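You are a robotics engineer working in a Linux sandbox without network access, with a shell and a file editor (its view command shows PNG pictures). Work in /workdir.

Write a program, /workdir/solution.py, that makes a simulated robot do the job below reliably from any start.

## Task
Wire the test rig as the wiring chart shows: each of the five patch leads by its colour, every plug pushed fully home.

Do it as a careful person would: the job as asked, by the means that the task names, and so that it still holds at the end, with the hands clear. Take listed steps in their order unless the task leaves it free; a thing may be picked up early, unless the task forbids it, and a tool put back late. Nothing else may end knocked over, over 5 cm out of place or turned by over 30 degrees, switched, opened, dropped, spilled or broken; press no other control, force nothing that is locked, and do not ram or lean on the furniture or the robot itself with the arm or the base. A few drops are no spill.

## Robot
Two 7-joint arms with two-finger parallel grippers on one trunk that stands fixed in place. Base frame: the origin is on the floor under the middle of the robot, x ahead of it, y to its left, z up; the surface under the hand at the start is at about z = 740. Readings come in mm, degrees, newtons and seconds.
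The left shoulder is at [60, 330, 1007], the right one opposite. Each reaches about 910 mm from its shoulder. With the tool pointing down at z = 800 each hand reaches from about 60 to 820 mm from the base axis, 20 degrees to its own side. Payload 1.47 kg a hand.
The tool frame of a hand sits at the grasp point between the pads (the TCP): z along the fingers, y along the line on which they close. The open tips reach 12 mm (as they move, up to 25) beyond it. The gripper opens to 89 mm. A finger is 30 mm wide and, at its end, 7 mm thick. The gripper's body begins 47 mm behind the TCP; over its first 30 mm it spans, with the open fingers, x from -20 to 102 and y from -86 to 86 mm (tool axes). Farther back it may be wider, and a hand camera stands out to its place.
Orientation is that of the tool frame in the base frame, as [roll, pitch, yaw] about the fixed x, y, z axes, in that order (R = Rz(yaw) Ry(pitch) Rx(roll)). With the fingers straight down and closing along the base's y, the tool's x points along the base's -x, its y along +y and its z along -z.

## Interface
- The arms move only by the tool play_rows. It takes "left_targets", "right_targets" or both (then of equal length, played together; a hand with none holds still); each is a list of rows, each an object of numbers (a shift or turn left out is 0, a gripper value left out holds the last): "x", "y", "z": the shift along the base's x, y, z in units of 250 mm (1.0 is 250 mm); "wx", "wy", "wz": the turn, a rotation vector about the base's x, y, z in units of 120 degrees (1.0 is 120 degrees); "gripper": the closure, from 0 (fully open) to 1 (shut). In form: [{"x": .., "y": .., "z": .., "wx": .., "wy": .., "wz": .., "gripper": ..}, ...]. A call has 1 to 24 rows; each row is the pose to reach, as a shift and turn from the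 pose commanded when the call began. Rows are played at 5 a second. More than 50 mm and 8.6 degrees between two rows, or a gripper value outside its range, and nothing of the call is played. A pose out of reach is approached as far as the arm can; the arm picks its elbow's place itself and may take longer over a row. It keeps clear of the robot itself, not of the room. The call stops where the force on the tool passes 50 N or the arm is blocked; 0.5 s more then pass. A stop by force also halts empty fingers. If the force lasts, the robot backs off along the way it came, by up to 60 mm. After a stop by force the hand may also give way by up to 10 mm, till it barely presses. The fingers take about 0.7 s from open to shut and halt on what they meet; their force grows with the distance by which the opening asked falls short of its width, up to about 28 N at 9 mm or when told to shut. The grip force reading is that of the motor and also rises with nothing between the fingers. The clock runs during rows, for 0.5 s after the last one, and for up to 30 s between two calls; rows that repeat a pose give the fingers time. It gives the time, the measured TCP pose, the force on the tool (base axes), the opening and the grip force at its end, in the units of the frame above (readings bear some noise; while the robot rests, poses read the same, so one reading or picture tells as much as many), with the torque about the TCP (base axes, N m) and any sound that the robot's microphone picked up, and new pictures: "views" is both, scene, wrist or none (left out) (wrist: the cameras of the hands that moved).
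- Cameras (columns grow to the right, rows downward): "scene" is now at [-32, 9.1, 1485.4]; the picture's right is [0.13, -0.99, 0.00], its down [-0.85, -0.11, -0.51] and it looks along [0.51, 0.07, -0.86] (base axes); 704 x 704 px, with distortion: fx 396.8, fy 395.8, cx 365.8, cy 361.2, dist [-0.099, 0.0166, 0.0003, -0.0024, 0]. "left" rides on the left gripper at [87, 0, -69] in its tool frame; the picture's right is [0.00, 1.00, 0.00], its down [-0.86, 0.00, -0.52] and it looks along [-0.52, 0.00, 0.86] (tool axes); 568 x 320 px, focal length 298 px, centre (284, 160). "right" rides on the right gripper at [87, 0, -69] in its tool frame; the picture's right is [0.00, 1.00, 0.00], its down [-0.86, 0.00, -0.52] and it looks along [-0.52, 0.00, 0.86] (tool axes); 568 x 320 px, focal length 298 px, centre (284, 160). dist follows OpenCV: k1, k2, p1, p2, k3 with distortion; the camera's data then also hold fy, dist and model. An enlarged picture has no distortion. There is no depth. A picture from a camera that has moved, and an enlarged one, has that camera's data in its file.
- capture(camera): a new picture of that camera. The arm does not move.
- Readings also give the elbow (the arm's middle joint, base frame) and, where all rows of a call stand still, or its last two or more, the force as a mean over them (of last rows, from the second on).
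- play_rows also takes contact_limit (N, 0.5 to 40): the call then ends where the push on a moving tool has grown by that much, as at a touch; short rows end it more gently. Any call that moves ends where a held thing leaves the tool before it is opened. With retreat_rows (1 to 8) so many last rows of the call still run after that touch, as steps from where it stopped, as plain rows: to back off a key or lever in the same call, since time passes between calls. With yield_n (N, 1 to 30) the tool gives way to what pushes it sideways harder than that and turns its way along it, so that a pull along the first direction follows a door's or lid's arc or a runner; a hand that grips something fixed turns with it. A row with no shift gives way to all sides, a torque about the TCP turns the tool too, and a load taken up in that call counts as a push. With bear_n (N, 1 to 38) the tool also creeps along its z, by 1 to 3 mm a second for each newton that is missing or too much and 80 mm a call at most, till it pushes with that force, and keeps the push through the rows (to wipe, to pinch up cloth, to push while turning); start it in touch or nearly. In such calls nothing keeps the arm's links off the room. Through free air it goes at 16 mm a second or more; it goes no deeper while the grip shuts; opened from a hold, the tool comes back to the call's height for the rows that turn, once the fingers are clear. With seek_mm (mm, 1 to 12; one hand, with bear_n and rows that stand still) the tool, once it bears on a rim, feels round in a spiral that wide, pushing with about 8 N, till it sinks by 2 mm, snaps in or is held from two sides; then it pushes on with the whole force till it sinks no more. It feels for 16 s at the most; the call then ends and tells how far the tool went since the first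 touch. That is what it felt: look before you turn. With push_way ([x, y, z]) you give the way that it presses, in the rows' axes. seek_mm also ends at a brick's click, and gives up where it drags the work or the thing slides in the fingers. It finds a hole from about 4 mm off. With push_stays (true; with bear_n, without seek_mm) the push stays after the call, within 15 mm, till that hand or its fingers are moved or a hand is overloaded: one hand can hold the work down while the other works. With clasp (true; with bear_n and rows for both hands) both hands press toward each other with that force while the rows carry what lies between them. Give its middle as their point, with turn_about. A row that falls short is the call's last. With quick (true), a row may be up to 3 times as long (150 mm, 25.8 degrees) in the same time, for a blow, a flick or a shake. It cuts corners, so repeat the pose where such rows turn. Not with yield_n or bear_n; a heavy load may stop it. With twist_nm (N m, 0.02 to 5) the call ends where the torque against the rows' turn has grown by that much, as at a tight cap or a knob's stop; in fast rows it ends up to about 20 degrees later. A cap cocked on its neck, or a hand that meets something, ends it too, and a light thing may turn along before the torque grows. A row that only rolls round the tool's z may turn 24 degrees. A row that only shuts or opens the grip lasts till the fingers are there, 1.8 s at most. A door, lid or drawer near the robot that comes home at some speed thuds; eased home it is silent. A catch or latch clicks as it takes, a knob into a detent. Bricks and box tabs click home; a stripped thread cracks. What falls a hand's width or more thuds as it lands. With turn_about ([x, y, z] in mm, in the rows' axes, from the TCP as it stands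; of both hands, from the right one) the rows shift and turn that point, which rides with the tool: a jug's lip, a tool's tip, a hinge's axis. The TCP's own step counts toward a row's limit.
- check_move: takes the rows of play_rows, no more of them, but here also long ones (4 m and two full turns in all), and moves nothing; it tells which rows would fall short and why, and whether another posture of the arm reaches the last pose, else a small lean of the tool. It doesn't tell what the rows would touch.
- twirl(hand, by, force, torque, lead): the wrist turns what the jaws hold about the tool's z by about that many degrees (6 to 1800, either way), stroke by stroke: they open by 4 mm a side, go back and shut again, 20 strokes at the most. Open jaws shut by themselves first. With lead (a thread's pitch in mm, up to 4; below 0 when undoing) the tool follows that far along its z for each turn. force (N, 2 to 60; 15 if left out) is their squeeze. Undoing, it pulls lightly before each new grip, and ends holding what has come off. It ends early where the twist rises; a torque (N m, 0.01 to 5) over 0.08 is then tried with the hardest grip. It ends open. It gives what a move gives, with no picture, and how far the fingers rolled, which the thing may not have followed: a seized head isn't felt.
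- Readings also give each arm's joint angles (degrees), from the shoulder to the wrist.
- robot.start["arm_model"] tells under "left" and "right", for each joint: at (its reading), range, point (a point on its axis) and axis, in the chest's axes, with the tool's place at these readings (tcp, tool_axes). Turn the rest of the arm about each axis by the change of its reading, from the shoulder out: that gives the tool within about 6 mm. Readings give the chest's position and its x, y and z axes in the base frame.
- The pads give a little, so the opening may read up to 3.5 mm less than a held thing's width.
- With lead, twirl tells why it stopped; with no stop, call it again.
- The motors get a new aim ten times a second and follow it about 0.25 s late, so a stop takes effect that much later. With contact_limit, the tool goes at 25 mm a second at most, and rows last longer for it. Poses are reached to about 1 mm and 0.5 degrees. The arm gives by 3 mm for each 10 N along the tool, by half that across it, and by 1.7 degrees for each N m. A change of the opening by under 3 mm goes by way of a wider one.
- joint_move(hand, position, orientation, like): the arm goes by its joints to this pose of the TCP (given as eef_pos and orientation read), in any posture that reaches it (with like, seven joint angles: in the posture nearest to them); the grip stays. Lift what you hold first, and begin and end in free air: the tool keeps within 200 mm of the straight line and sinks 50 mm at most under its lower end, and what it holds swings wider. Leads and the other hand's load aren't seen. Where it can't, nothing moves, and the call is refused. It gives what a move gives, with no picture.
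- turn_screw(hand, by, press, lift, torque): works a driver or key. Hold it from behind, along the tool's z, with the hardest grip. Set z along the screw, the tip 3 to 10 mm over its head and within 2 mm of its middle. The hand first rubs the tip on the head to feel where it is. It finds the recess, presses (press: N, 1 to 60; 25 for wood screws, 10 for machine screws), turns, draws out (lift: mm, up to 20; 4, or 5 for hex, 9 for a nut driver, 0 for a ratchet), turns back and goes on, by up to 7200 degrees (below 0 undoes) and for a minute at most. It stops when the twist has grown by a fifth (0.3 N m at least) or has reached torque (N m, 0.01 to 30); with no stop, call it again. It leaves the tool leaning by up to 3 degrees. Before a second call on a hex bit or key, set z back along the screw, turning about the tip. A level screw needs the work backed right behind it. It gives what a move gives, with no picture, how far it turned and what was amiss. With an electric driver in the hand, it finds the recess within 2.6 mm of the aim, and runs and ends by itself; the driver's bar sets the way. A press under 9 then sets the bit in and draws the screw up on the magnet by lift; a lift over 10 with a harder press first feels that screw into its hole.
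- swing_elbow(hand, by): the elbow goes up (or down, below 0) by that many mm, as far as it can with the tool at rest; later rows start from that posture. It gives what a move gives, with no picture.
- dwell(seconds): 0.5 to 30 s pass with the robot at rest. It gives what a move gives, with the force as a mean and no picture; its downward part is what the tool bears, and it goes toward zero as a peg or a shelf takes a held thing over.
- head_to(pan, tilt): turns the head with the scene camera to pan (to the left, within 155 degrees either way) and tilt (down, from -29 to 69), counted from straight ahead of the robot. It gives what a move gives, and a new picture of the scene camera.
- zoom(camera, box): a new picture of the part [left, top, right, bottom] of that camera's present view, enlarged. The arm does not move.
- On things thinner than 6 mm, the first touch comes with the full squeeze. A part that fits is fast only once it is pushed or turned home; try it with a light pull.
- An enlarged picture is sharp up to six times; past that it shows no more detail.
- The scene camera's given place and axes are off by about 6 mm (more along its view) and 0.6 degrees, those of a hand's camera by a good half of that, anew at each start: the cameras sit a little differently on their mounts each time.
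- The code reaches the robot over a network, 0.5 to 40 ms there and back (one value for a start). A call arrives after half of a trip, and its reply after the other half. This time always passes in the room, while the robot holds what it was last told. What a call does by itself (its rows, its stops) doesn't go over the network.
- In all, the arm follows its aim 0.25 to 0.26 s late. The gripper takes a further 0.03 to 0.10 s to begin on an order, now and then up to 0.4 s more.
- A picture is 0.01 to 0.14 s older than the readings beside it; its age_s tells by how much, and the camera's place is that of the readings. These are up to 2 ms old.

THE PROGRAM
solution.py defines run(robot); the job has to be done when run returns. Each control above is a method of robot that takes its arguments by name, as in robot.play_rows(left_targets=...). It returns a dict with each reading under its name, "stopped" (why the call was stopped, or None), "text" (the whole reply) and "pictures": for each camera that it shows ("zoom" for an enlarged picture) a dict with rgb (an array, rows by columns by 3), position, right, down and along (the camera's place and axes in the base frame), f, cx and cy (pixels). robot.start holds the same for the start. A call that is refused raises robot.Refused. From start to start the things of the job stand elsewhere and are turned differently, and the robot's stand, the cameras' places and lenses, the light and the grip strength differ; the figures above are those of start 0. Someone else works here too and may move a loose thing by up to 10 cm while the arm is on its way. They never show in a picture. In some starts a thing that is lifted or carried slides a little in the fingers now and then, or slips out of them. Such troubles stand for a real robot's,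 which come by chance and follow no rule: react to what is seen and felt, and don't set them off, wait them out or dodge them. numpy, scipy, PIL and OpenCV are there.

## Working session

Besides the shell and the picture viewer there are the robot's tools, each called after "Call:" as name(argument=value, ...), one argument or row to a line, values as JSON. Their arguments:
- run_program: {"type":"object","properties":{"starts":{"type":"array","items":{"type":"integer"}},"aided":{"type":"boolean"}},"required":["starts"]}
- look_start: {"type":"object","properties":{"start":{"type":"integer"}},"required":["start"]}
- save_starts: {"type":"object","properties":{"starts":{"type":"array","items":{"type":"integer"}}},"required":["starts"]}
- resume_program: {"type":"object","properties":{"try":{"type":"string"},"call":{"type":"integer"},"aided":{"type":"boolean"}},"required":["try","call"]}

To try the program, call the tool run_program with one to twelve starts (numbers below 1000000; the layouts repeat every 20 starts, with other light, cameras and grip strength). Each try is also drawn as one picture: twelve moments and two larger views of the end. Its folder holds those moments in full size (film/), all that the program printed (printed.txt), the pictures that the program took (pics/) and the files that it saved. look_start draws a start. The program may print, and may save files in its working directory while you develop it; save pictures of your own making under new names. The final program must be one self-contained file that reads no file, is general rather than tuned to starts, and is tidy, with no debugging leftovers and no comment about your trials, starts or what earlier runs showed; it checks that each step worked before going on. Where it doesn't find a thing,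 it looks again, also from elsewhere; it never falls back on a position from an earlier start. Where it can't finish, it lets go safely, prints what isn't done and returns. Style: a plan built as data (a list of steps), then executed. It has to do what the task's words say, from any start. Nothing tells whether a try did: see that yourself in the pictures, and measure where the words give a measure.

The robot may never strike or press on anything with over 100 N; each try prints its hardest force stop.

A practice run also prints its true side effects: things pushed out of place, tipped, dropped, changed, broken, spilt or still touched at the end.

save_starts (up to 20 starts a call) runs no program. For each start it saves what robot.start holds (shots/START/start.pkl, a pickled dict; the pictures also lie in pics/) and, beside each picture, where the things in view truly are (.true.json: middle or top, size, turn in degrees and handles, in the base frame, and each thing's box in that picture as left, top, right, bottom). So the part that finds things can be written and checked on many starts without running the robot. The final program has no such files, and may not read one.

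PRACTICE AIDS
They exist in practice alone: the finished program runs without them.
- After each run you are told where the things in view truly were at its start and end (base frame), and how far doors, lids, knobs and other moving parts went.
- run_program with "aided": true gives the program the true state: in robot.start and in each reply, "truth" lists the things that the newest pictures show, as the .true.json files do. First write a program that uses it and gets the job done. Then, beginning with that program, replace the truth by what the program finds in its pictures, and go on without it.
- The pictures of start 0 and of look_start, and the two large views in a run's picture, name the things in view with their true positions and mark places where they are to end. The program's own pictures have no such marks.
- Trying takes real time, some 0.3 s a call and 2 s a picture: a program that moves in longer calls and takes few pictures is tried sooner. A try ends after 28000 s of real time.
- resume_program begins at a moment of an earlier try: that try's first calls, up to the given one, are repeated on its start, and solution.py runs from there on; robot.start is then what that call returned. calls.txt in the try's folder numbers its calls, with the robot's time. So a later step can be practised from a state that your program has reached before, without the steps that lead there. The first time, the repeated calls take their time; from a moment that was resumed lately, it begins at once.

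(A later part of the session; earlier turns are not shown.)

Call:
run_program(
  starts=[104,106,108,110,111,112,113,115,116,118,119,120],
  aided=true,
)

```text
start 104: the program ran to its end; ended at 621 s after 454 calls; force stops 0; side effects: none; picture: runs/018_start104/film.png
truly, at the start (base frame, mm): red patch lead middle [483.0, 464.0, 748.0]; red banana plug middle [379.0, 487.0, 751.0], turned -92.0 degrees; red banana plug middle [378.0, 447.0, 751.0], turned -92.0 degrees; black patch lead middle [481.0, 388.0, 748.0]; black banana plug middle [377.0, 411.0, 751.0], turned -92.0 degrees; black banana plug middle [375.0, 371.0, 751.0], turned -92.0 degrees; green patch lead middle [479.0, 312.0, 748.0]; green banana plug middle [374.0, 335.0, 751.0], turned -92.0 degrees; green banana plug middle [373.0, 295.0, 751.0], turned -92.0 degrees; yellow patch lead middle [475.0, -245.0, 748.0]; yellow banana plug middle [372.0, -217.0, 751.0], turned -94.0 degrees; yellow banana plug middle [370.0, -257.0, 751.0], turned -94.0 degrees; blue patch lead middle [470.0, -320.0, 748.0]; blue banana plug middle [367.0, -293.0, 751.0], turned -94.0 degrees; blue banana plug middle [364.0, -332.0, 751.0], turned -94.0 degrees; test rig middle [470.0, 40.0, 783.0], turned -90.0 degrees
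truly, at the end (base frame, mm): red patch lead middle [513.0, 158.0, 892.0]; red banana plug middle [492.0, 88.0, 807.0], turned 91.0 degrees; red banana plug middle [458.0, 212.0, 827.0], turned -75.0 degrees; black patch lead middle [501.0, 129.0, 874.0]; black banana plug middle [457.0, 88.0, 807.0], turned 91.0 degrees; black banana plug middle [458.0, 164.0, 827.0], turned -89.0 degrees; green patch lead middle [432.0, 136.0, 860.0]; green banana plug middle [422.0, 188.0, 827.0], turned -75.0 degrees; green banana plug middle [422.0, 52.0, 807.0], turned 88.0 degrees; yellow patch lead middle [517.0, -76.0, 881.0]; yellow banana plug middle [492.0, -4.0, 807.0], turned -180.0 degrees; yellow banana plug middle [460.0, -124.0, 807.0], turned -97.0 degrees; blue patch lead middle [486.0, -45.0, 848.0]; blue banana plug middle [440.0, -4.0, 807.0], turned 179.0 degrees; blue banana plug middle [422.0, -72.0, 807.0], turned -90.0 degrees; white banana plug middle [361.0, -368.0, 751.0], turned -94.0 degrees
connect black BRIDGE DC -: the black plug has to be laid down afresh
connect yellow LOAD 10 OHM: the yellow plug did not snap into LOAD 10 OHM
All five leads are connected.
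calls 398 pictures 99 cpu 106

start 106: the program ran to its end; ended at 531 s after 374 calls; force stops 0; side effects: none; picture: runs/018_start106/film.png
truly, at the start (base frame, mm): red patch lead middle [396.0, 431.0, 748.0]; red banana plug middle [289.0, 438.0, 751.0], turned -83.0 degrees; red banana plug middle [294.0, 398.0, 751.0], turned -83.0 degrees; black patch lead middle [405.0, 355.0, 748.0]; black banana plug middle [298.0, 363.0, 751.0], turned -83.0 degrees; black banana plug middle [303.0, 323.0, 751.0], turned -83.0 degrees; green patch lead middle [414.0, 280.0, 748.0]; green banana plug middle [307.0, 287.0, 751.0], turned -83.0 degrees; green banana plug middle [312.0, 248.0, 751.0], turned -83.0 degrees; yellow patch lead middle [429.0, -291.0, 748.0]; yellow banana plug middle [325.0, -267.0, 751.0], turned -91.0 degrees; yellow banana plug middle [324.0, -307.0, 751.0], turned -92.0 degrees; blue patch lead middle [427.0, -367.0, 748.0]; blue banana plug middle [323.0, -343.0, 751.0], turned -91.0 degrees; blue banana plug middle [322.0, -383.0, 751.0], turned -92.0 degrees; test rig middle [415.0, -13.0, 783.0], turned -88.0 degrees
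truly, at the end (base frame, mm): red patch lead middle [455.0, 111.0, 886.0]; red banana plug middle [435.0, 35.0, 807.0], turned -177.0 degrees; red banana plug middle [396.0, 158.0, 827.0], turned -73.0 degrees; black patch lead middle [448.0, 80.0, 877.0]; black banana plug middle [398.0, 110.0, 827.0], turned -87.0 degrees; black banana plug middle [400.0, 34.0, 807.0], turned 3.0 degrees; green patch lead middle [406.0, 72.0, 889.0]; green banana plug middle [361.0, 132.0, 827.0], turned -72.0 degrees; green banana plug middle [367.0, -3.0, 807.0], turned 3.0 degrees; yellow patch lead middle [465.0, -125.0, 886.0]; yellow banana plug middle [439.0, -57.0, 807.0], turned -88.0 degrees; yellow banana plug middle [412.0, -178.0, 807.0], turned -103.0 degrees; blue patch lead middle [419.0, -107.0, 891.0]; blue banana plug middle [387.0, -59.0, 807.0], turned -179.0 degrees; blue banana plug middle [372.0, -127.0, 807.0], turned -103.0 degrees; white banana plug middle [321.0, -419.0, 751.0], turned -91.0 degrees
connect black SUPPLY -: the plug left the fingers
All five leads are connected.
calls 325 pictures 76 cpu 88

start 108: the program ran to its end; ended at 659 s after 470 calls; force stops 0; side effects: none; picture: runs/018_start108/film.png
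truly, at the start (base frame, mm): red patch lead middle [462.0, 461.0, 748.0]; red banana plug middle [357.0, 481.0, 751.0], turned -90.0 degrees; red banana plug middle [357.0, 441.0, 751.0], turned -90.0 degrees; black patch lead middle [462.0, 385.0, 748.0]; black banana plug middle [357.0, 405.0, 751.0], turned -90.0 degrees; black banana plug middle [357.0, 365.0, 751.0], turned -90.0 degrees; green patch lead middle [462.0, 309.0, 748.0]; green banana plug middle [357.0, 329.0, 751.0], turned -90.0 degrees; green banana plug middle [357.0, 289.0, 751.0], turned -90.0 degrees; yellow patch lead middle [461.0, -252.0, 748.0]; yellow banana plug middle [362.0, -212.0, 751.0], turned -101.0 degrees; yellow banana plug middle [355.0, -252.0, 751.0], turned -101.0 degrees; blue patch lead middle [447.0, -327.0, 748.0]; blue banana plug middle [348.0, -287.0, 751.0], turned -101.0 degrees; blue banana plug middle [340.0, -326.0, 751.0], turned -101.0 degrees; test rig middle [458.0, 45.0, 783.0], turned -89.0 degrees
truly, at the end (base frame, mm): red patch lead middle [502.0, 171.0, 877.0]; red banana plug middle [480.0, 93.0, 807.0], turned -179.0 degrees; red banana plug middle [444.0, 216.0, 827.0], turned -74.0 degrees; black patch lead middle [487.0, 133.0, 865.0]; black banana plug middle [445.0, 92.0, 807.0], turned 76.0 degrees; black banana plug middle [445.0, 169.0, 827.0], turned -89.0 degrees; green patch lead middle [450.0, 127.0, 898.0]; green banana plug middle [409.0, 192.0, 827.0], turned -74.0 degrees; green banana plug middle [411.0, 56.0, 807.0], turned -57.0 degrees; yellow patch lead middle [507.0, -72.0, 882.0]; yellow banana plug middle [481.0, 1.0, 807.0], turned -179.0 degrees; yellow banana plug middle [450.0, -119.0, 807.0], turned -90.0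 degrees; blue patch lead middle [462.0, -46.0, 889.0]; blue banana plug middle [429.0, 0.0, 807.0], turned -179.0 degrees; blue banana plug middle [412.0, -68.0, 807.0], turned -90.0 degrees; second lead tray middle [416.0, -321.0, 744.0], turned -101.0 degrees
connect black BRIDGE DC -: the black plug has to be laid down afresh
connect black BRIDGE DC -: the left hand did not arrive: None
connect black BRIDGE DC -: the left hand did not arrive: None
All five leads are connected.
calls 411 pictures 106 cpu 119

start 110: the program ran to its end; ended at 543 s after 376 calls; force stops 0; side effects: none; picture: runs/018_start110/film.png
truly, at the start (base frame, mm): red patch lead middle [439.0, 361.0, 748.0]; red banana plug middle [336.0, 386.0, 751.0], turned -93.0 degrees; red banana plug middle [334.0, 346.0, 751.0], turned -93.0 degrees; black patch lead middle [436.0, 285.0, 748.0]; black banana plug middle [332.0, 310.0, 751.0], turned -93.0 degrees; black banana plug middle [330.0, 270.0, 751.0], turned -93.0 degrees; green patch lead middle [432.0, 209.0, 748.0]; green banana plug middle [328.0, 234.0, 751.0], turned -93.0 degrees; green banana plug middle [326.0, 194.0, 751.0], turned -93.0 degrees; yellow patch lead middle [360.0, -336.0, 748.0]; yellow banana plug middle [255.0, -319.0, 751.0], turned -88.0 degrees; yellow banana plug middle [256.0, -359.0, 751.0], turned -88.0 degrees; blue patch lead middle [363.0, -412.0, 748.0]; blue banana plug middle [257.0, -395.0, 751.0], turned -88.0 degrees; blue banana plug middle [258.0, -435.0, 751.0], turned -88.0 degrees; test rig middle [420.0, -60.0, 783.0], turned -90.0 degrees
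truly, at the end (base frame, mm): red patch lead middle [455.0, 49.0, 906.0]; red banana plug middle [442.0, -12.0, 808.0], turned 179.0 degrees; red banana plug middle [408.0, 112.0, 827.0], turned -91.0 degrees; black patch lead middle [453.0, 25.0, 878.0]; black banana plug middle [407.0, -12.0, 808.0], turned 88.0 degrees; black banana plug middle [408.0, 64.0, 827.0], turned -90.0 degrees; green patch lead middle [384.0, 35.0, 867.0]; green banana plug middle [372.0, 88.0, 827.0], turned -90.0 degrees; green banana plug middle [372.0, -48.0, 807.0], turned 90.0 degrees; yellow patch lead middle [464.0, -188.0, 868.0]; yellow banana plug middle [442.0, -104.0, 807.0], turned 180.0 degrees; yellow banana plug middle [410.0, -224.0, 807.0], turned -119.0 degrees; blue patch lead middle [423.0, -155.0, 883.0]; blue banana plug middle [390.0, -104.0, 807.0], turned 165.0 degrees; blue banana plug middle [372.0, -172.0, 807.0], turned -106.0 degrees; second lead tray middle [331.0, -413.0, 744.0], turned -88.0 degrees
connect black BRIDGE DC -: the black plug has slid too far in the fingers
All five leads are connected.
calls 327 pictures 80 cpu 89

start 111: the program ran to its end; ended at 499 s after 358 calls; force stops 0; side effects: none; picture: runs/018_start111/film.png
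truly, at the start (base frame, mm): red patch lead middle [440.0, 416.0, 748.0]; red banana plug middle [335.0, 438.0, 751.0], turned -91.0 degrees; red banana plug middle [334.0, 398.0, 751.0], turned -91.0 degrees; black patch lead middle [438.0, 340.0, 748.0]; black banana plug middle [334.0, 362.0, 751.0], turned -91.0 degrees; black banana plug middle [333.0, 322.0, 751.0], turned -91.0 degrees; green patch lead middle [437.0, 264.0, 748.0]; green banana plug middle [332.0, 286.0, 751.0], turned -91.0 degrees; green banana plug middle [331.0, 246.0, 751.0], turned -91.0 degrees; yellow patch lead middle [412.0, -282.0, 748.0]; yellow banana plug middle [306.0, -266.0, 751.0], turned -88.0 degrees; yellow banana plug middle [308.0, -306.0, 751.0], turned -88.0 degrees; blue patch lead middle [415.0, -358.0, 748.0]; blue banana plug middle [309.0, -342.0, 751.0], turned -88.0 degrees; blue banana plug middle [311.0, -382.0, 751.0], turned -88.0 degrees; test rig middle [408.0, -11.0, 783.0], turned -91.0 degrees
truly, at the end (base frame, mm): red patch lead middle [411.0, 129.0, 860.0]; red banana plug middle [431.0, 37.0, 807.0], turned -90.0 degrees; red banana plug middle [399.0, 161.0, 827.0], turned -75.0 degrees; black patch lead middle [439.0, 69.0, 893.0]; black banana plug middle [396.0, 37.0, 807.0], turned 90.0 degrees; black banana plug middle [398.0, 114.0, 827.0], turned -90.0 degrees; green patch lead middle [404.0, 73.0, 886.0]; green banana plug middle [362.0, 138.0, 827.0], turned -75.0 degrees; green banana plug middle [360.0, 2.0, 807.0], turned 0.0 degrees; yellow patch lead middle [449.0, -122.0, 869.0]; yellow banana plug middle [430.0, -55.0, 807.0], turned 98.0 degrees; yellow banana plug middle [396.0, -174.0, 807.0], turned -105.0 degrees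; blue patch lead middle [414.0, -101.0, 871.0]; blue banana plug middle [378.0, -54.0, 807.0], turned 179.0 degrees; blue banana plug middle [359.0, -122.0, 807.0], turned -106.0 degrees; white banana plug middle [312.0, -418.0, 751.0], turned -88.0 degrees
All five leads are connected.
calls 312 pictures 72 cpu 75

start 112: the program ran to its end; ended at 520 s after 365 calls; force stops 0; side effects: none; picture: runs/018_start112/film.png
truly, at the start (base frame, mm): red patch lead middle [426.0, 428.0, 748.0]; red banana plug middle [320.0, 433.0, 751.0], turned -82.0 degrees; red banana plug middle [325.0, 394.0, 751.0], turned -82.0 degrees; black patch lead middle [437.0, 352.0, 748.0]; black banana plug middle [330.0, 358.0, 751.0], turned -82.0 degrees; black banana plug middle [335.0, 318.0, 751.0], turned -82.0 degrees; green patch lead middle [447.0, 277.0, 748.0]; green banana plug middle [340.0, 283.0, 751.0], turned -82.0 degrees; green banana plug middle [346.0, 243.0, 751.0], turned -82.0 degrees; yellow patch lead middle [418.0, -321.0, 748.0]; yellow banana plug middle [325.0, -269.0, 751.0], turned -108.0 degrees; yellow banana plug middle [313.0, -307.0, 751.0], turned -108.0 degrees; blue patch lead middle [395.0, -393.0, 748.0]; blue banana plug middle [301.0, -341.0, 751.0], turned -108.0 degrees; blue banana plug middle [289.0, -379.0, 751.0], turned -108.0 degrees; wiring chart middle [649.0, -30.0, 873.0], turned -90.0 degrees
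truly, at the end (base frame, mm): red patch lead middle [423.0, 131.0, 860.0]; red banana plug middle [446.0, 39.0, 807.0], turned -89.0 degrees; red banana plug middle [410.0, 162.0, 827.0], turned -73.0 degrees; black patch lead middle [449.0, 69.0, 897.0]; black banana plug middle [411.0, 38.0, 807.0], turned 93.0 degrees; black banana plug middle [410.0, 114.0, 827.0], turned -89.0 degrees; green patch lead middle [398.0, 87.0, 871.0]; green banana plug middle [374.0, 138.0, 827.0], turned -74.0 degrees; green banana plug middle [376.0, 2.0, 807.0], turned 1.0 degrees; yellow patch lead middle [469.0, -123.0, 889.0]; yellow banana plug middle [447.0, -53.0, 807.0], turned -90.0 degrees; yellow banana plug middle [417.0, -173.0, 807.0], turned -104.0 degrees; blue patch lead middle [424.0, -103.0, 893.0]; blue banana plug middle [395.0, -54.0, 807.0], turned -180.0 degrees; blue banana plug middle [378.0, -122.0, 807.0], turned -105.0 degrees; second lead tray middle [364.0, -383.0, 744.0], turned -108.0 degrees
All five leads are connected.
calls 319 pictures 74 cpu 79

start 113: the program ran to its end; ended at 533 s after 373 calls; force stops 0; side effects: none; picture: runs/018_start113/film.png
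truly, at the start (base frame, mm): red patch lead middle [466.0, 482.0, 748.0]; red banana plug middle [359.0, 488.0, 751.0], turned -82.0 degrees; red banana plug middle [364.0, 448.0, 751.0], turned -82.0 degrees; black patch lead middle [476.0, 407.0, 748.0]; black banana plug middle [369.0, 412.0, 751.0], turned -82.0 degrees; black banana plug middle [375.0, 373.0, 751.0], turned -82.0 degrees; green patch lead middle [487.0, 332.0, 748.0]; green banana plug middle [380.0, 337.0, 751.0], turned -82.0 degrees; green banana plug middle [385.0, 298.0, 751.0], turned -82.0 degrees; yellow patch lead middle [485.0, -238.0, 748.0]; yellow banana plug middle [380.0, -216.0, 751.0], turned -91.0 degrees; yellow banana plug middle [380.0, -256.0, 751.0], turned -91.0 degrees; blue patch lead middle [484.0, -314.0, 748.0]; blue banana plug middle [379.0, -292.0, 751.0], turned -91.0 degrees; blue banana plug middle [379.0, -332.0, 751.0], turned -91.0 degrees; test rig middle [459.0, 40.0, 783.0], turned -91.0 degrees
truly, at the end (base frame, mm): red patch lead middle [465.0, 169.0, 854.0]; red banana plug middle [482.0, 87.0, 807.0], turned -180.0 degrees; red banana plug middle [450.0, 212.0, 827.0], turned -75.0 degrees; black patch lead middle [464.0, 111.0, 866.0]; black banana plug middle [447.0, 88.0, 807.0], turned 89.0 degrees; black banana plug middle [449.0, 164.0, 827.0], turned -91.0 degrees; green patch lead middle [434.0, 132.0, 870.0]; green banana plug middle [413.0, 188.0, 827.0], turned -75.0 degrees; green banana plug middle [412.0, 52.0, 807.0], turned 0.0 degrees; yellow patch lead middle [506.0, -80.0, 873.0]; yellow banana plug middle [481.0, -5.0, 807.0], turned 179.0 degrees; yellow banana plug middle [447.0, -124.0, 807.0], turned -92.0 degrees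; blue patch lead middle [462.0, -51.0, 886.0]; blue banana plug middle [429.0, -4.0, 807.0], turned 179.0 degrees; blue banana plug middle [410.0, -72.0, 807.0], turned -91.0 degrees; white banana plug middle [378.0, -368.0, 751.0], turned -91.0 degrees
connect red BRIDGE DC +: the red plug has to be laid down afresh
All five leads are connected.
calls 325 pictures 76 cpu 81

start 115: the program ran to its end; ended at 544 s after 383 calls; force stops 0; side effects: none; picture: runs/018_start115/film.png
truly, at the start (base frame, mm): red patch lead middle [483.0, 411.0, 748.0]; red banana plug middle [377.0, 425.0, 751.0], turned -87.0 degrees; red banana plug middle [379.0, 385.0, 751.0], turned -87.0 degrees; black patch lead middle [487.0, 334.0, 748.0]; black banana plug middle [381.0, 349.0, 751.0], turned -87.0 degrees; black banana plug middle [383.0, 309.0, 751.0], turned -87.0 degrees; green patch lead middle [491.0, 258.0, 748.0]; green banana plug middle [385.0, 273.0, 751.0], turned -87.0 degrees; green banana plug middle [387.0, 233.0, 751.0], turned -87.0 degrees; yellow patch lead middle [464.0, -285.0, 748.0]; yellow banana plug middle [358.0, -270.0, 751.0], turned -87.0 degrees; yellow banana plug middle [361.0, -310.0, 751.0], turned -87.0 degrees; blue patch lead middle [468.0, -361.0, 748.0]; blue banana plug middle [363.0, -346.0, 751.0], turned -87.0 degrees; blue banana plug middle [365.0, -386.0, 751.0], turned -87.0 degrees; first lead tray middle [455.0, 333.0, 744.0], turned -87.0 degrees
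truly, at the end (base frame, mm): red patch lead middle [502.0, 96.0, 904.0]; red banana plug middle [488.0, 34.0, 807.0], turned 90.0 degrees; red banana plug middle [455.0, 158.0, 827.0], turned -91.0 degrees; black patch lead middle [498.0, 74.0, 874.0]; black banana plug middle [453.0, 34.0, 807.0], turned 89.0 degrees; black banana plug middle [455.0, 110.0, 827.0], turned -90.0 degrees; green patch lead middle [429.0, 81.0, 861.0]; green banana plug middle [419.0, 135.0, 827.0], turned -91.0 degrees; green banana plug middle [417.0, -2.0, 807.0], turned 90.0 degrees; yellow patch lead middle [510.0, -136.0, 879.0]; yellow banana plug middle [486.0, -58.0, 807.0], turned 179.0 degrees; yellow banana plug middle [453.0, -178.0, 807.0], turned -106.0 degrees; blue patch lead middle [466.0, -105.0, 889.0]; blue banana plug middle [435.0, -57.0, 807.0], turned 179.0 degrees; blue banana plug middle [415.0, -125.0, 807.0], turned -91.0 degrees; white banana plug middle [367.0, -422.0, 751.0], turned -87.0 degrees
connect black BRIDGE DC -: the black plug has to be laid down afresh
All five leads are connected.
calls 334 pictures 78 cpu 86

start 116: the program ran to its end; ended at 517 s after 369 calls; force stops 0; side effects: none; picture: runs/018_start116/film.png
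truly, at the start (base frame, mm): red patch lead middle [423.0, 419.0, 748.0]; red banana plug middle [318.0, 432.0, 751.0], turned -86.0 degrees; red banana plug middle [320.0, 393.0, 751.0], turned -87.0 degrees; black patch lead middle [428.0, 343.0, 748.0]; black banana plug middle [322.0, 357.0, 751.0], turned -86.0 degrees; black banana plug middle [325.0, 317.0, 751.0], turned -87.0 degrees; green patch lead middle [433.0, 267.0, 748.0]; green banana plug middle [327.0, 281.0, 751.0], turned -86.0 degrees; green banana plug middle [329.0, 241.0, 751.0], turned -87.0 degrees; yellow patch lead middle [377.0, -291.0, 748.0]; yellow banana plug middle [273.0, -264.0, 751.0], turned -93.0 degrees; yellow banana plug middle [271.0, -304.0, 751.0], turned -94.0 degrees; blue patch lead middle [372.0, -367.0, 748.0]; blue banana plug middle [269.0, -340.0, 751.0], turned -93.0 degrees; blue banana plug middle [266.0, -380.0, 751.0], turned -94.0 degrees; test rig middle [414.0, -8.0, 783.0], turned -92.0 degrees
truly, at the end (base frame, mm): red patch lead middle [461.0, 111.0, 890.0]; red banana plug middle [437.0, 39.0, 807.0], turned 89.0 degrees; red banana plug middle [407.0, 164.0, 827.0], turned -78.0 degrees; black patch lead middle [451.0, 83.0, 874.0]; black banana plug middle [402.0, 41.0, 807.0], turned 178.0 degrees; black banana plug middle [406.0, 116.0, 827.0], turned -92.0 degrees; green patch lead middle [388.0, 95.0, 861.0]; green banana plug middle [371.0, 142.0, 827.0], turned -77.0 degrees; green banana plug middle [366.0, 6.0, 807.0], turned 87.0 degrees; yellow patch lead middle [455.0, -124.0, 885.0]; yellow banana plug middle [434.0, -53.0, 807.0], turned -92.0 degrees; yellow banana plug middle [398.0, -171.0, 807.0], turned -107.0 degrees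; blue patch lead middle [413.0, -99.0, 889.0]; blue banana plug middle [382.0, -51.0, 807.0], turned 177.0 degrees; blue banana plug middle [362.0, -118.0, 807.0], turned -92.0 degrees; second lead tray middle [340.0, -365.0, 744.0], turned -94.0 degrees
All five leads are connected.
calls 323 pictures 72 cpu 79

start 118: the program ran to its end; ended at 475 s after 339 calls; force stops 0; side effects: none; picture: runs/018_start118/film.png
truly, at the start (base frame, mm): red patch lead middle [412.0, 411.0, 748.0]; red banana plug middle [307.0, 431.0, 751.0], turned -90.0 degrees; red banana plug middle [307.0, 391.0, 751.0], turned -90.0 degrees; black patch lead middle [412.0, 335.0, 748.0]; black banana plug middle [307.0, 355.0, 751.0], turned -90.0 degrees; black banana plug middle [307.0, 315.0, 751.0], turned -90.0 degrees; green patch lead middle [412.0, 259.0, 748.0]; green banana plug middle [307.0, 279.0, 751.0], turned -90.0 degrees; green banana plug middle [307.0, 239.0, 751.0], turned -90.0 degrees; yellow patch lead middle [432.0, -293.0, 748.0]; yellow banana plug middle [328.0, -269.0, 751.0], turned -92.0 degrees; yellow banana plug middle [327.0, -309.0, 751.0], turned -92.0 degrees; blue patch lead middle [429.0, -369.0, 748.0]; blue banana plug middle [325.0, -345.0, 751.0], turned -92.0 degrees; blue banana plug middle [324.0, -385.0, 751.0], turned -92.0 degrees; test rig middle [430.0, -10.0, 783.0], turned -86.0 degrees
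truly, at the end (base frame, mm): red patch lead middle [453.0, 100.0, 906.0]; red banana plug middle [448.0, 39.0, 807.0], turned 95.0 degrees; red banana plug middle [404.0, 160.0, 827.0], turned -86.0 degrees; black patch lead middle [443.0, 68.0, 908.0]; black banana plug middle [413.0, 36.0, 807.0], turned 95.0 degrees; black banana plug middle [408.0, 112.0, 828.0], turned -86.0 degrees; green patch lead middle [416.0, 70.0, 893.0]; green banana plug middle [370.0, 133.0, 827.0], turned -85.0 degrees; green banana plug middle [381.0, -2.0, 807.0], turned 5.0 degrees; yellow patch lead middle [487.0, -127.0, 871.0]; yellow banana plug middle [455.0, -53.0, 807.0], turned -176.0 degrees; yellow banana plug middle [432.0, -175.0, 807.0], turned -101.0 degrees; blue patch lead middle [437.0, -104.0, 891.0]; blue banana plug middle [403.0, -57.0, 807.0], turned -176.0 degrees; blue banana plug middle [390.0, -126.0, 807.0], turned -101.0 degrees; second lead tray middle [398.0, -368.0, 744.0], turned -92.0 degrees
All five leads are connected.
calls 294 pictures 70 cpu 76

start 119: the program ran to its end; ended at 700 s after 512 calls; force stops 0; side effects: red patch a is still touched; green patch is still touched; picture: runs/018_start119/film.png
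truly, at the start (base frame, mm): red patch lead middle [412.0, 427.0, 748.0]; red banana plug middle [306.0, 443.0, 751.0], turned -88.0 degrees; red banana plug middle [307.0, 403.0, 751.0], turned -88.0 degrees; black patch lead middle [414.0, 350.0, 748.0]; black banana plug middle [309.0, 367.0, 751.0], turned -88.0 degrees; black banana plug middle [310.0, 327.0, 751.0], turned -88.0 degrees; green patch lead middle [416.0, 274.0, 748.0]; green banana plug middle [311.0, 291.0, 751.0], turned -88.0 degrees; green banana plug middle [312.0, 251.0, 751.0], turned -88.0 degrees; yellow patch lead middle [423.0, -302.0, 748.0]; yellow banana plug middle [323.0, -266.0, 751.0], turned -99.0 degrees; yellow banana plug middle [317.0, -305.0, 751.0], turned -99.0 degrees; blue patch lead middle [411.0, -377.0, 748.0]; blue banana plug middle [311.0, -341.0, 751.0], turned -99.0 degrees; blue banana plug middle [305.0, -380.0, 751.0], turned -99.0 degrees; first lead tray middle [382.0, 350.0, 744.0], turned -88.0 degrees
truly, at the end (base frame, mm): red patch lead middle [408.0, 77.0, 859.0]; red banana plug middle [320.0, 17.0, 762.0], turned 89.0 degrees; red banana plug middle [401.0, 157.0, 827.0], turned -76.0 degrees; black patch lead middle [448.0, 78.0, 880.0]; black banana plug middle [400.0, 109.0, 827.0], turned -91.0 degrees; black banana plug middle [399.0, 33.0, 807.0], turned 0.0 degrees; green patch lead middle [407.0, 70.0, 890.0]; green banana plug middle [363.0, -3.0, 807.0], turned -1.0 degrees; yellow patch lead middle [458.0, -138.0, 868.0]; yellow banana plug middle [433.0, -59.0, 807.0], turned 179.0 degrees; yellow banana plug middle [399.0, -179.0, 807.0], turned -106.0 degrees; blue patch lead middle [413.0, -109.0, 886.0]; blue banana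 plug middle [381.0, -59.0, 807.0], turned 179.0 degrees; blue banana plug middle [362.0, -126.0, 807.0], turned -106.0 degrees; test rig middle [411.0, -15.0, 783.0], turned -91.0 degrees; white banana plug middle [299.0, -416.0, 751.0], turned -99.0 degrees
connect red BRIDGE DC +: the red plug has slid too far in the fingers
connect red BRIDGE DC +: the plug left the fingers
connect red BRIDGE DC +: the red plug has to be laid down afresh
connect black SUPPLY -: the plug left the fingers
connect green BRIDGE EARTH: the green plug did not snap into BRIDGE EARTH
connect red BRIDGE DC +: the hand has no room at BRIDGE DC +
Traceback (most recent call last):
  File "solution.py", line 1217, in attempt
    getattr(job, name)(*arguments)
    ~~~~~~~~~~~~~~~~~~^^^^^^^^^^^^
  File "solution.py", line 1313, in f
    try: r = f0(self, *a, **k)
             ~~^^^^^^^^^^^^^^^
  File "solution.py", line 1183, in connect
    self.enter(hand, colour, socket)
    ~~~~~~~~~~^^^^^^^^^^^^^^^^^^^^^^
  File "solution.py", line 1124, in enter
    yaw, poses = self.way_in(hand, socket)
                 ~~~~~~~~~~~^^^^^^^^^^^^^^
  File "solution.py", line 1354, in _way
    yaw, poses = _way0(self, hand, socket)
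                 ~~~~~^^^^^^^^^^^^^^^^^^^^
  File "solution.py", line 1100, in way_in
    raise Trouble(f"the hand has no room at {socket}")
<run_path>.Trouble: the hand has no room at BRIDGE DC +

During handling of the above exception, another exception occurred:

Traceback (most recent call last):
  File "solution.py", line 1383, in run
    try: (globals().get('experiment') or _run0)(robot)
         ~~~~~~~~~~~~~~~~~~~~~~~~~~~~~~~~~~~~~~^^^^^^^
  File "solution.py", line 1234, in run
    attempt(job, *step)
    ~~~~~~~^^^^^^^^^^^^
  File "solution.py", line 1221, in attempt
    job.recover()
    ~~~~~~~~~~~^^
  File "solution.py", line 1378, in _recover
    if _D['troubles'] > globals().get('MAX_TROUBLES', 5): raise RuntimeError('too many troubles')
                                                          ^^^^^^^^^^^^^^^^^^^^^^^^^^^^^^^^^^^^^^^
RuntimeError: too many troubles

calls 450 pictures 104 cpu 106

start 120: the program ran to its end; ended at 645 s after 464 calls; force stops 0; side effects: none; picture: runs/018_start120/film.png
truly, at the start (base frame, mm): red patch lead middle [458.0, 471.0, 748.0]; red banana plug middle [352.0, 485.0, 751.0], turned -87.0 degrees; red banana plug middle [354.0, 445.0, 751.0], turned -87.0 degrees; black patch lead middle [462.0, 394.0, 748.0]; black banana plug middle [356.0, 409.0, 751.0], turned -87.0 degrees; black banana plug middle [358.0, 369.0, 751.0], turned -87.0 degrees; green patch lead middle [466.0, 319.0, 748.0]; green banana plug middle [360.0, 333.0, 751.0], turned -87.0 degrees; green banana plug middle [362.0, 293.0, 751.0], turned -87.0 degrees; yellow patch lead middle [424.0, -240.0, 748.0]; yellow banana plug middle [321.0, -213.0, 751.0], turned -94.0 degrees; yellow banana plug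 middle [319.0, -253.0, 751.0], turned -94.0 degrees; blue patch lead middle [420.0, -316.0, 748.0]; blue banana plug middle [316.0, -289.0, 751.0], turned -94.0 degrees; blue banana plug middle [314.0, -329.0, 751.0], turned -94.0 degrees; test rig middle [470.0, 40.0, 783.0], turned -90.0 degrees
truly, at the end (base frame, mm): red patch lead middle [473.0, 181.0, 861.0]; red banana plug middle [492.0, 88.0, 807.0], turned -90.0 degrees; red banana plug middle [458.0, 212.0, 827.0], turned -74.0 degrees; black patch lead middle [473.0, 119.0, 867.0]; black banana plug middle [457.0, 88.0, 807.0], turned 90.0 degrees; black banana plug middle [458.0, 164.0, 827.0], turned -74.0 degrees; green patch lead middle [443.0, 131.0, 866.0]; green banana plug middle [422.0, 188.0, 827.0], turned -75.0 degrees; green banana plug middle [422.0, 52.0, 807.0], turned 0.0 degrees; yellow patch lead middle [518.0, -78.0, 880.0]; yellow banana plug middle [492.0, -4.0, 807.0], turned -180.0 degrees; yellow banana plug middle [460.0, -124.0, 807.0], turned -90.0 degrees; blue patch lead middle [470.0, -51.0, 892.0]; blue banana plug middle [440.0, -4.0, 807.0], turned -180.0 degrees; blue banana plug middle [422.0, -72.0, 807.0], turned -91.0 degrees; first lead tray middle [430.0, 393.0, 744.0], turned -87.0 degrees
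connect black BRIDGE DC -: the plug left the fingers
connect blue LOAD COM: the plug left the fingers
connect yellow BRIDGE OUT A: the right hand did not arrive: None
All five leads are connected.
calls 407 pictures 99 cpu 98
```

```bash
cd /workdir; ls; ls runs | tail -30; wc -l src/*.py; cat dev/odd.sh; dev/odd.sh 018
```

```text
dev
pics
runs
shots
solution.py
src
start0
v
005_start7
006_start0
007_start0
008_start0
009_start0
010_start0
011_start0
012_start0
013_start0
014_start14
015_start22
015_start37
016_start27
016_start42
017_start101
017_start103
017_start105
017_start109
018_start104
018_start106
018_start108
018_start110
018_start111
018_start112
018_start113
018_start115
018_start116
018_start118
018_start119
018_start120
  196 src/a_head.py
  350 src/b_see.py
  201 src/c_move.py
  489 src/d_job.py
 1236 total
#!/bin/bash
# the unusual lines of some runs
for d in /workdir/runs/$1*; do echo "--- $(basename $d)"; python3 - $d/dev.txt <<'P'
import sys,re
step=''
for l in open(sys.argv[1]):
    l=l.rstrip()
    m=re.search(r"== connect \((.*?)\)",l)
    if m: step=m[1].replace("'",'')
    odd=(not l.startswith(' ') and ' == ' not in l and not l.startswith('calls')) or re.search(r'== (put_down|lay_again|examine)|cannot reach|out of reach|blocked|force|pop|thud|left the',l)
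    m=re.search(r'probe True \[\s*(\S+)\s+(\S+)\s+(\S+?)\s*\]',l)
    if m and float(m[3])>-3: odd=True
    m=re.search(r'way in.*rise (\d+) cramp (\d+)',l)
    if m and (int(m[1])>10 or int(m[2])>10): odd=True
    m=re.search(r'grip #.*? tilt (\S+) roll \S+ \[(\S+)\s+(\S+?)\s*\]',l)
    if m and (float(m[1])>10 or min(float(m[2]),float(m[3]))<0.6): odd=True
    if '== look_round' in l and step: odd=True
    if odd: print(f'[{step}]',l.strip().split(' anchors')[0][:170])
P
done
--- 018_start104
[black, BRIDGE DC -] connect black BRIDGE DC -: the black plug has to be laid down afresh
[black, BRIDGE DC -] 280.9 call 176 == put_down ('left',) cpu 43
[black, BRIDGE DC -] 298.9 call 184 == look_round () cpu 43
[blue, LOAD COM] probe True [-0.   0.6  1.1]
[green, BRIDGE EARTH] 509.1 call 320 == look_round () cpu 82
[green, BRIDGE EARTH] 568.4 call 357 == examine ('LOAD 10 OHM',) cpu 95
[yellow, LOAD 10 OHM] 582.2 call 364 == examine ('LOAD 10 OHM',) cpu 100
[yellow, LOAD 10 OHM] connect yellow LOAD 10 OHM: the yellow plug did not snap into LOAD 10 OHM
[yellow, LOAD 10 OHM] 611.6 call 385 == examine ('LOAD 10 OHM',) cpu 101
[yellow, LOAD 10 OHM] All five leads are connected.
--- 018_start106
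[black, SUPPLY -] 248.3 l n22 [271.0, 323.8, 1015.7, 2.0, -0.1, 14.5] F [0.5, 0.7, 0.3] w 0.1 22.8 q [58, -56, -38, 140, -22, 101, -142] el 1203 heard: thud | stopped in row 17 (left hand)
[black, SUPPLY -] connect black SUPPLY -: the plug left the fingers
[black, SUPPLY -] 253.0 call 161 == look_round () cpu 37
[green, BRIDGE EARTH] All five leads are connected.
--- 018_start108
[black, BRIDGE DC -] connect black BRIDGE DC -: the black plug has to be laid down afresh
[black, BRIDGE DC -] 284.0 call 177 == put_down ('left',) cpu 44
[black, BRIDGE DC -] 302.1 call 185 == look_round () cpu 44
[black, BRIDGE DC -] connect black BRIDGE DC -: the left hand did not arrive: None
[black, BRIDGE DC -] 349.2 call 214 == look_round () cpu 57
[black, BRIDGE DC -] connect black BRIDGE DC -: the left hand did not arrive: None
[blue, LOAD COM] 399.6 call 249 == look_round () cpu 69
[green, BRIDGE EARTH] grip #82 c[415.9, 59.0, 840.8] psi -166 tilt 10.6 roll 14 [0.55 0.56] true [([416.0, 58.0, 840.0], -49.0, 10)] held [-2.   1.3 30.2] slant 46.1
[black, BRIDGE DC -] 588.5 call 367 == look_round () cpu 103
[black, BRIDGE DC -] way in left yaw -15 gate rise 70 cramp 0
[black, BRIDGE DC -] 640.6 call 402 == examine ('BRIDGE OUT B',) cpu 117
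[black, BRIDGE DC -] All five leads are connected.
--- 018_start110
[red, BRIDGE DC +] grip #33 c[440.7, -11.9, 837.7] psi 0 tilt 34.9 roll 0 [0.86 0.96] true [([440.0, -12.0, 838.0], -179.0, 35)] held [-4.8  0.4 27.8] slant 24.9
[black, BRIDGE DC -] grip #43 c[401.3, -10.5, 838.8] psi 178 tilt 32.8 roll -1 [0.6  0.65] true [([407.0, -11.0, 838.0], -173.0, 46)] held [ 2.1  1.2 24.4] slant 92.6
[black, BRIDGE DC -] probe True [-0.8 -0.2 -1. ]
[black, BRIDGE DC -] grip #45 c[409.6, -10.5, 833.0] psi -179 tilt 35.8 roll 2 [0.57 0.5 ] true [([416.0, -12.0, 832.0], -177.0, 50)] held [ 1.   0.7 32.4] slant 128.3
[black, BRIDGE DC -] connect black BRIDGE DC -: the black plug has slid too far in the fingers
[black, BRIDGE DC -] 290.7 call 183 == put_down ('left',) cpu 48
[black, BRIDGE DC -] 309.7 call 191 == look_round () cpu 48
[black, BRIDGE DC -] 337.8 l n2 [276.2, 5.6, 781.3, 15.9, 18.5, 34.0] F [0.13, 0.39, 2.13] w 13.5 27.6 q [78, 32, -37, 115, 38, 79, -140] el 1231 heard: thud
[green, BRIDGE EARTH] All five leads are connected.
--- 018_start111
[yellow, BRIDGE OUT A] way in right yaw 0 gate rise 70 cramp 0
[red, BRIDGE DC +] way in left yaw 0 gate rise 10 cramp 13
[green, BRIDGE EARTH] 481.8 call 303 == examine ('BRIDGE OUT B',) cpu 74
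[green, BRIDGE EARTH] All five leads are connected.
--- 018_start112
[yellow, BRIDGE OUT A] grip #23 c[447.4, -51.7, 836.7] psi 1 tilt 10.7 roll 0 [0.93 0.87] true [([448.0, -52.0, 836.0], -90.0, 11)] held [-4.4  0.2 27.8] slant 49.4
[black, SUPPLY -] probe True [ 0.7 -0.2 -1.4]
[green, BRIDGE EARTH] 500.6 call 310 == examine ('BRIDGE OUT B',) cpu 77
[green, BRIDGE EARTH] All five leads are connected.
--- 018_start113
[red, BRIDGE DC +] connect red BRIDGE DC +: the red plug has to be laid down afresh
[red, BRIDGE DC +] 197.2 call 128 == put_down ('left',) cpu 28
[red, BRIDGE DC +] 216.9 call 137 == look_round () cpu 28
[green, BRIDGE EARTH] All five leads are connected.
--- 018_start115
[black, BRIDGE DC -] connect black BRIDGE DC -: the black plug has to be laid down afresh
[black, BRIDGE DC -] 281.4 call 174 == put_down ('left',) cpu 43
[black, BRIDGE DC -] 299.1 call 182 == look_round () cpu 43
[green, BRIDGE EARTH] 535.4 l n14 [350.1, 255.4, 1031.2, -0.1, 0.5, -11.9] F [-0.4, 0.7, 1.1] w 24.1 0.0 q [175, 48, -164, 147, 11, 68, -176] el 1241 left hand out of reach, approached as far 
[green, BRIDGE EARTH] All five leads are connected.
--- 018_start116
[green, BRIDGE EARTH] 492.1 l n8 [333.5, 8.3, 823.3, -2.4, -1.1, -31.4] F [-2.94, 2.54, 11.57] w 0.0 20.6 q [84, 0, -29, 148, -68, 25, -66] el 1298 heard: snap | stopped in row 8 (left hand): 
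[green, BRIDGE EARTH] 499.8 call 314 == examine ('BRIDGE OUT B',) cpu 77
[green, BRIDGE EARTH] All five leads are connected.
--- 018_start118
[black, SUPPLY -] grip #38 c[410.5, 112.9, 861.7] psi 5 tilt 12.1 roll 0 [0.96 0.95] true [([410.0, 113.0, 861.0], -86.0, 12)] held [-10.9  -0.1  26.2] slant 48.1
[green, BRIDGE EARTH] All five leads are connected.
--- 018_start119
[red, BRIDGE DC +] grip #33 c[436.2, 35.7, 836.7] psi -1 tilt 41.9 roll -0 [0.75 0.95] true [([435.0, 36.0, 836.0], 95.0, 42)] held [-6.9  0.9 29.9] slant 18.1
[red, BRIDGE DC +] connect red BRIDGE DC +: the red plug has slid too far in the fingers
[red, BRIDGE DC +] 215.7 call 141 == put_down ('left',) cpu 31
[red, BRIDGE DC +] 235.9 call 149 == look_round () cpu 31
[red, BRIDGE DC +] 262.8 l n19 [290.1, 46.3, 873.2, -1.1, 0.0, -13.3] F [-0.4, -0.2, -0.6] w 0.0 18.4 q [78, -18, -23, 153, -28, 39, -104] el 1300 stopped in row 13 (left hand): the held th
[red, BRIDGE DC +] connect red BRIDGE DC +: the plug left the fingers
[red, BRIDGE DC +] 270.0 call 175 == look_round () cpu 35
[red, BRIDGE DC +] connect red BRIDGE DC +: the red plug has to be laid down afresh
[red, BRIDGE DC +] 293.3 call 193 == put_down ('left',) cpu 40
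[black, SUPPLY -] 312.5 call 201 == look_round () cpu 40
[black, SUPPLY -] 342.0 l n22 [298.5, 332.0, 925.8, 0.8, -0.3, 33.2] F [-0.8, -0.1, -0.4] w 0.1 18.9 q [74, -38, -67, 136, -21, 95, -152] el 1251 stopped in row 13 (left hand): the held th
[black, SUPPLY -] connect black SUPPLY -: the plug left the fingers
[black, SUPPLY -] 347.3 call 225 == look_round () cpu 47
[black, BRIDGE DC -] probe True [ 1.7 -2.5  0.2]
[green, BRIDGE EARTH] 612.9 l n2 [296.4, 59.7, 784.2, -8.7, -24.1, 3.9] F [0.11, -1.29, 2.63] w 14.1 22.8 q [126, -20, -90, 159, 16, 14, -169] el 1280 heard: thud
[green, BRIDGE EARTH] probe True [-0.5  0.7 -0.2]
[green, BRIDGE EARTH] 633.1 l n8 [338.4, -4.3, 836.7, -0.3, 5.8, -50.8] F [-1.16, 0.89, 9.92] w 12.7 23.0 q [75, 6, -7, 144, -81, 48, -48] el 1294 stopped in row 5 (left hand): the held thing 
[green, BRIDGE EARTH] 634.2 l n8 [338.4, -5.4, 836.5, 0.2, 5.5, -51.3] F [-3.53, 2.59, 9.79] w 12.9 23.7 q [75, 6, -7, 144, -81, 49, -46] el 1292 stopped in row 3 (left hand): the held thing l
[green, BRIDGE EARTH] connect green BRIDGE EARTH: the green plug did not snap into BRIDGE EARTH
[green, BRIDGE EARTH] 643.8 call 411 == examine ('BRIDGE EARTH',) cpu 88
[red, BRIDGE DC +] 669.2 call 433 == look_round () cpu 95
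[red, BRIDGE DC +] connect red BRIDGE DC +: the hand has no room at BRIDGE DC +
[red, BRIDGE DC +] Traceback (most recent call last):
[red, BRIDGE DC +] <run_path>.Trouble: the hand has no room at BRIDGE DC +
[red, BRIDGE DC +] 
[red, BRIDGE DC +] During handling of the above exception, another exception occurred:
[red, BRIDGE DC +] 
[red, BRIDGE DC +] Traceback (most recent call last):
[red, BRIDGE DC +] RuntimeError: too many troubles
[red, BRIDGE DC +] 
--- 018_start120
[black, BRIDGE DC -] 303.6 l n23 [349.2, 43.1, 855.5, 16.4, -2.8, 9.1] F [0.3, 0.3, -0.4] w 0.1 16.8 q [54, 0, -13, 137, 13, 47, -132] el 1299 stopped in row 13 (left hand): the held thing le
[black, BRIDGE DC -] connect black BRIDGE DC -: the plug left the fingers
[black, BRIDGE DC -] 311.6 call 192 == look_round () cpu 45
[blue, LOAD COM] 359.6 l n12 [368.0, 257.5, 1023.2, 0.6, 0.3, -18.5] F [-0.1, 0.0, 0.4] w 24.0 0.0 q [176, 50, -163, 152, 11, 59, -175] el 1234 left hand out of reach, approached as far a
[blue, LOAD COM] 387.0 r n22 [312.7, -331.1, 883.1, -3.0, -0.3, 41.0] F [-1.5, -0.2, -0.1] w 0.0 17.4 q [93, -30, -90, 132, -18, 92, -155] el 1262 stopped in row 11 (right hand): the held
[blue, LOAD COM] connect blue LOAD COM: the plug left the fingers
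[blue, LOAD COM] 394.2 call 243 == look_round () cpu 57
[blue, BRIDGE OUT B] probe True [ 0.6 -0.6 -2.2]
[blue, BRIDGE OUT B] probe True [ 0.9 -0.2 -1.2]
[blue, BRIDGE OUT B] probe True [-0.7  0.7 -0.4]
[green, BRIDGE EARTH] 595.2 call 374 == examine ('BRIDGE OUT A',) cpu 86
[yellow, BRIDGE OUT A] 615.0 call 383 == examine ('BRIDGE OUT A',) cpu 90
[yellow, BRIDGE OUT A] 625.8 r n21 [502.7, 33.7, 990.5, -108.5, -0.4, -28.0] F [0.6, 0.1, -0.1] w 29.6 0.1 q [54, 63, -50, 22, 26, 124, -42] el 1109 right hand out of reach, approached as far a
[yellow, BRIDGE OUT A] connect yellow BRIDGE OUT A: the right hand did not arrive: None
[yellow, BRIDGE OUT A] 627.7 r n4 [502.3, 33.9, 991.2, -108.5, -0.4, -28.0] F [-0.3, -0.4, 0.3] w 23.5 0.0 q [54, 63, -49, 21, 26, 125, -41] el 1110 right hand out of reach, approached as far a
[yellow, BRIDGE OUT A] 633.8 call 394 == examine ('BRIDGE OUT A',) cpu 91
[yellow, BRIDGE OUT A] All five leads are connected.
```

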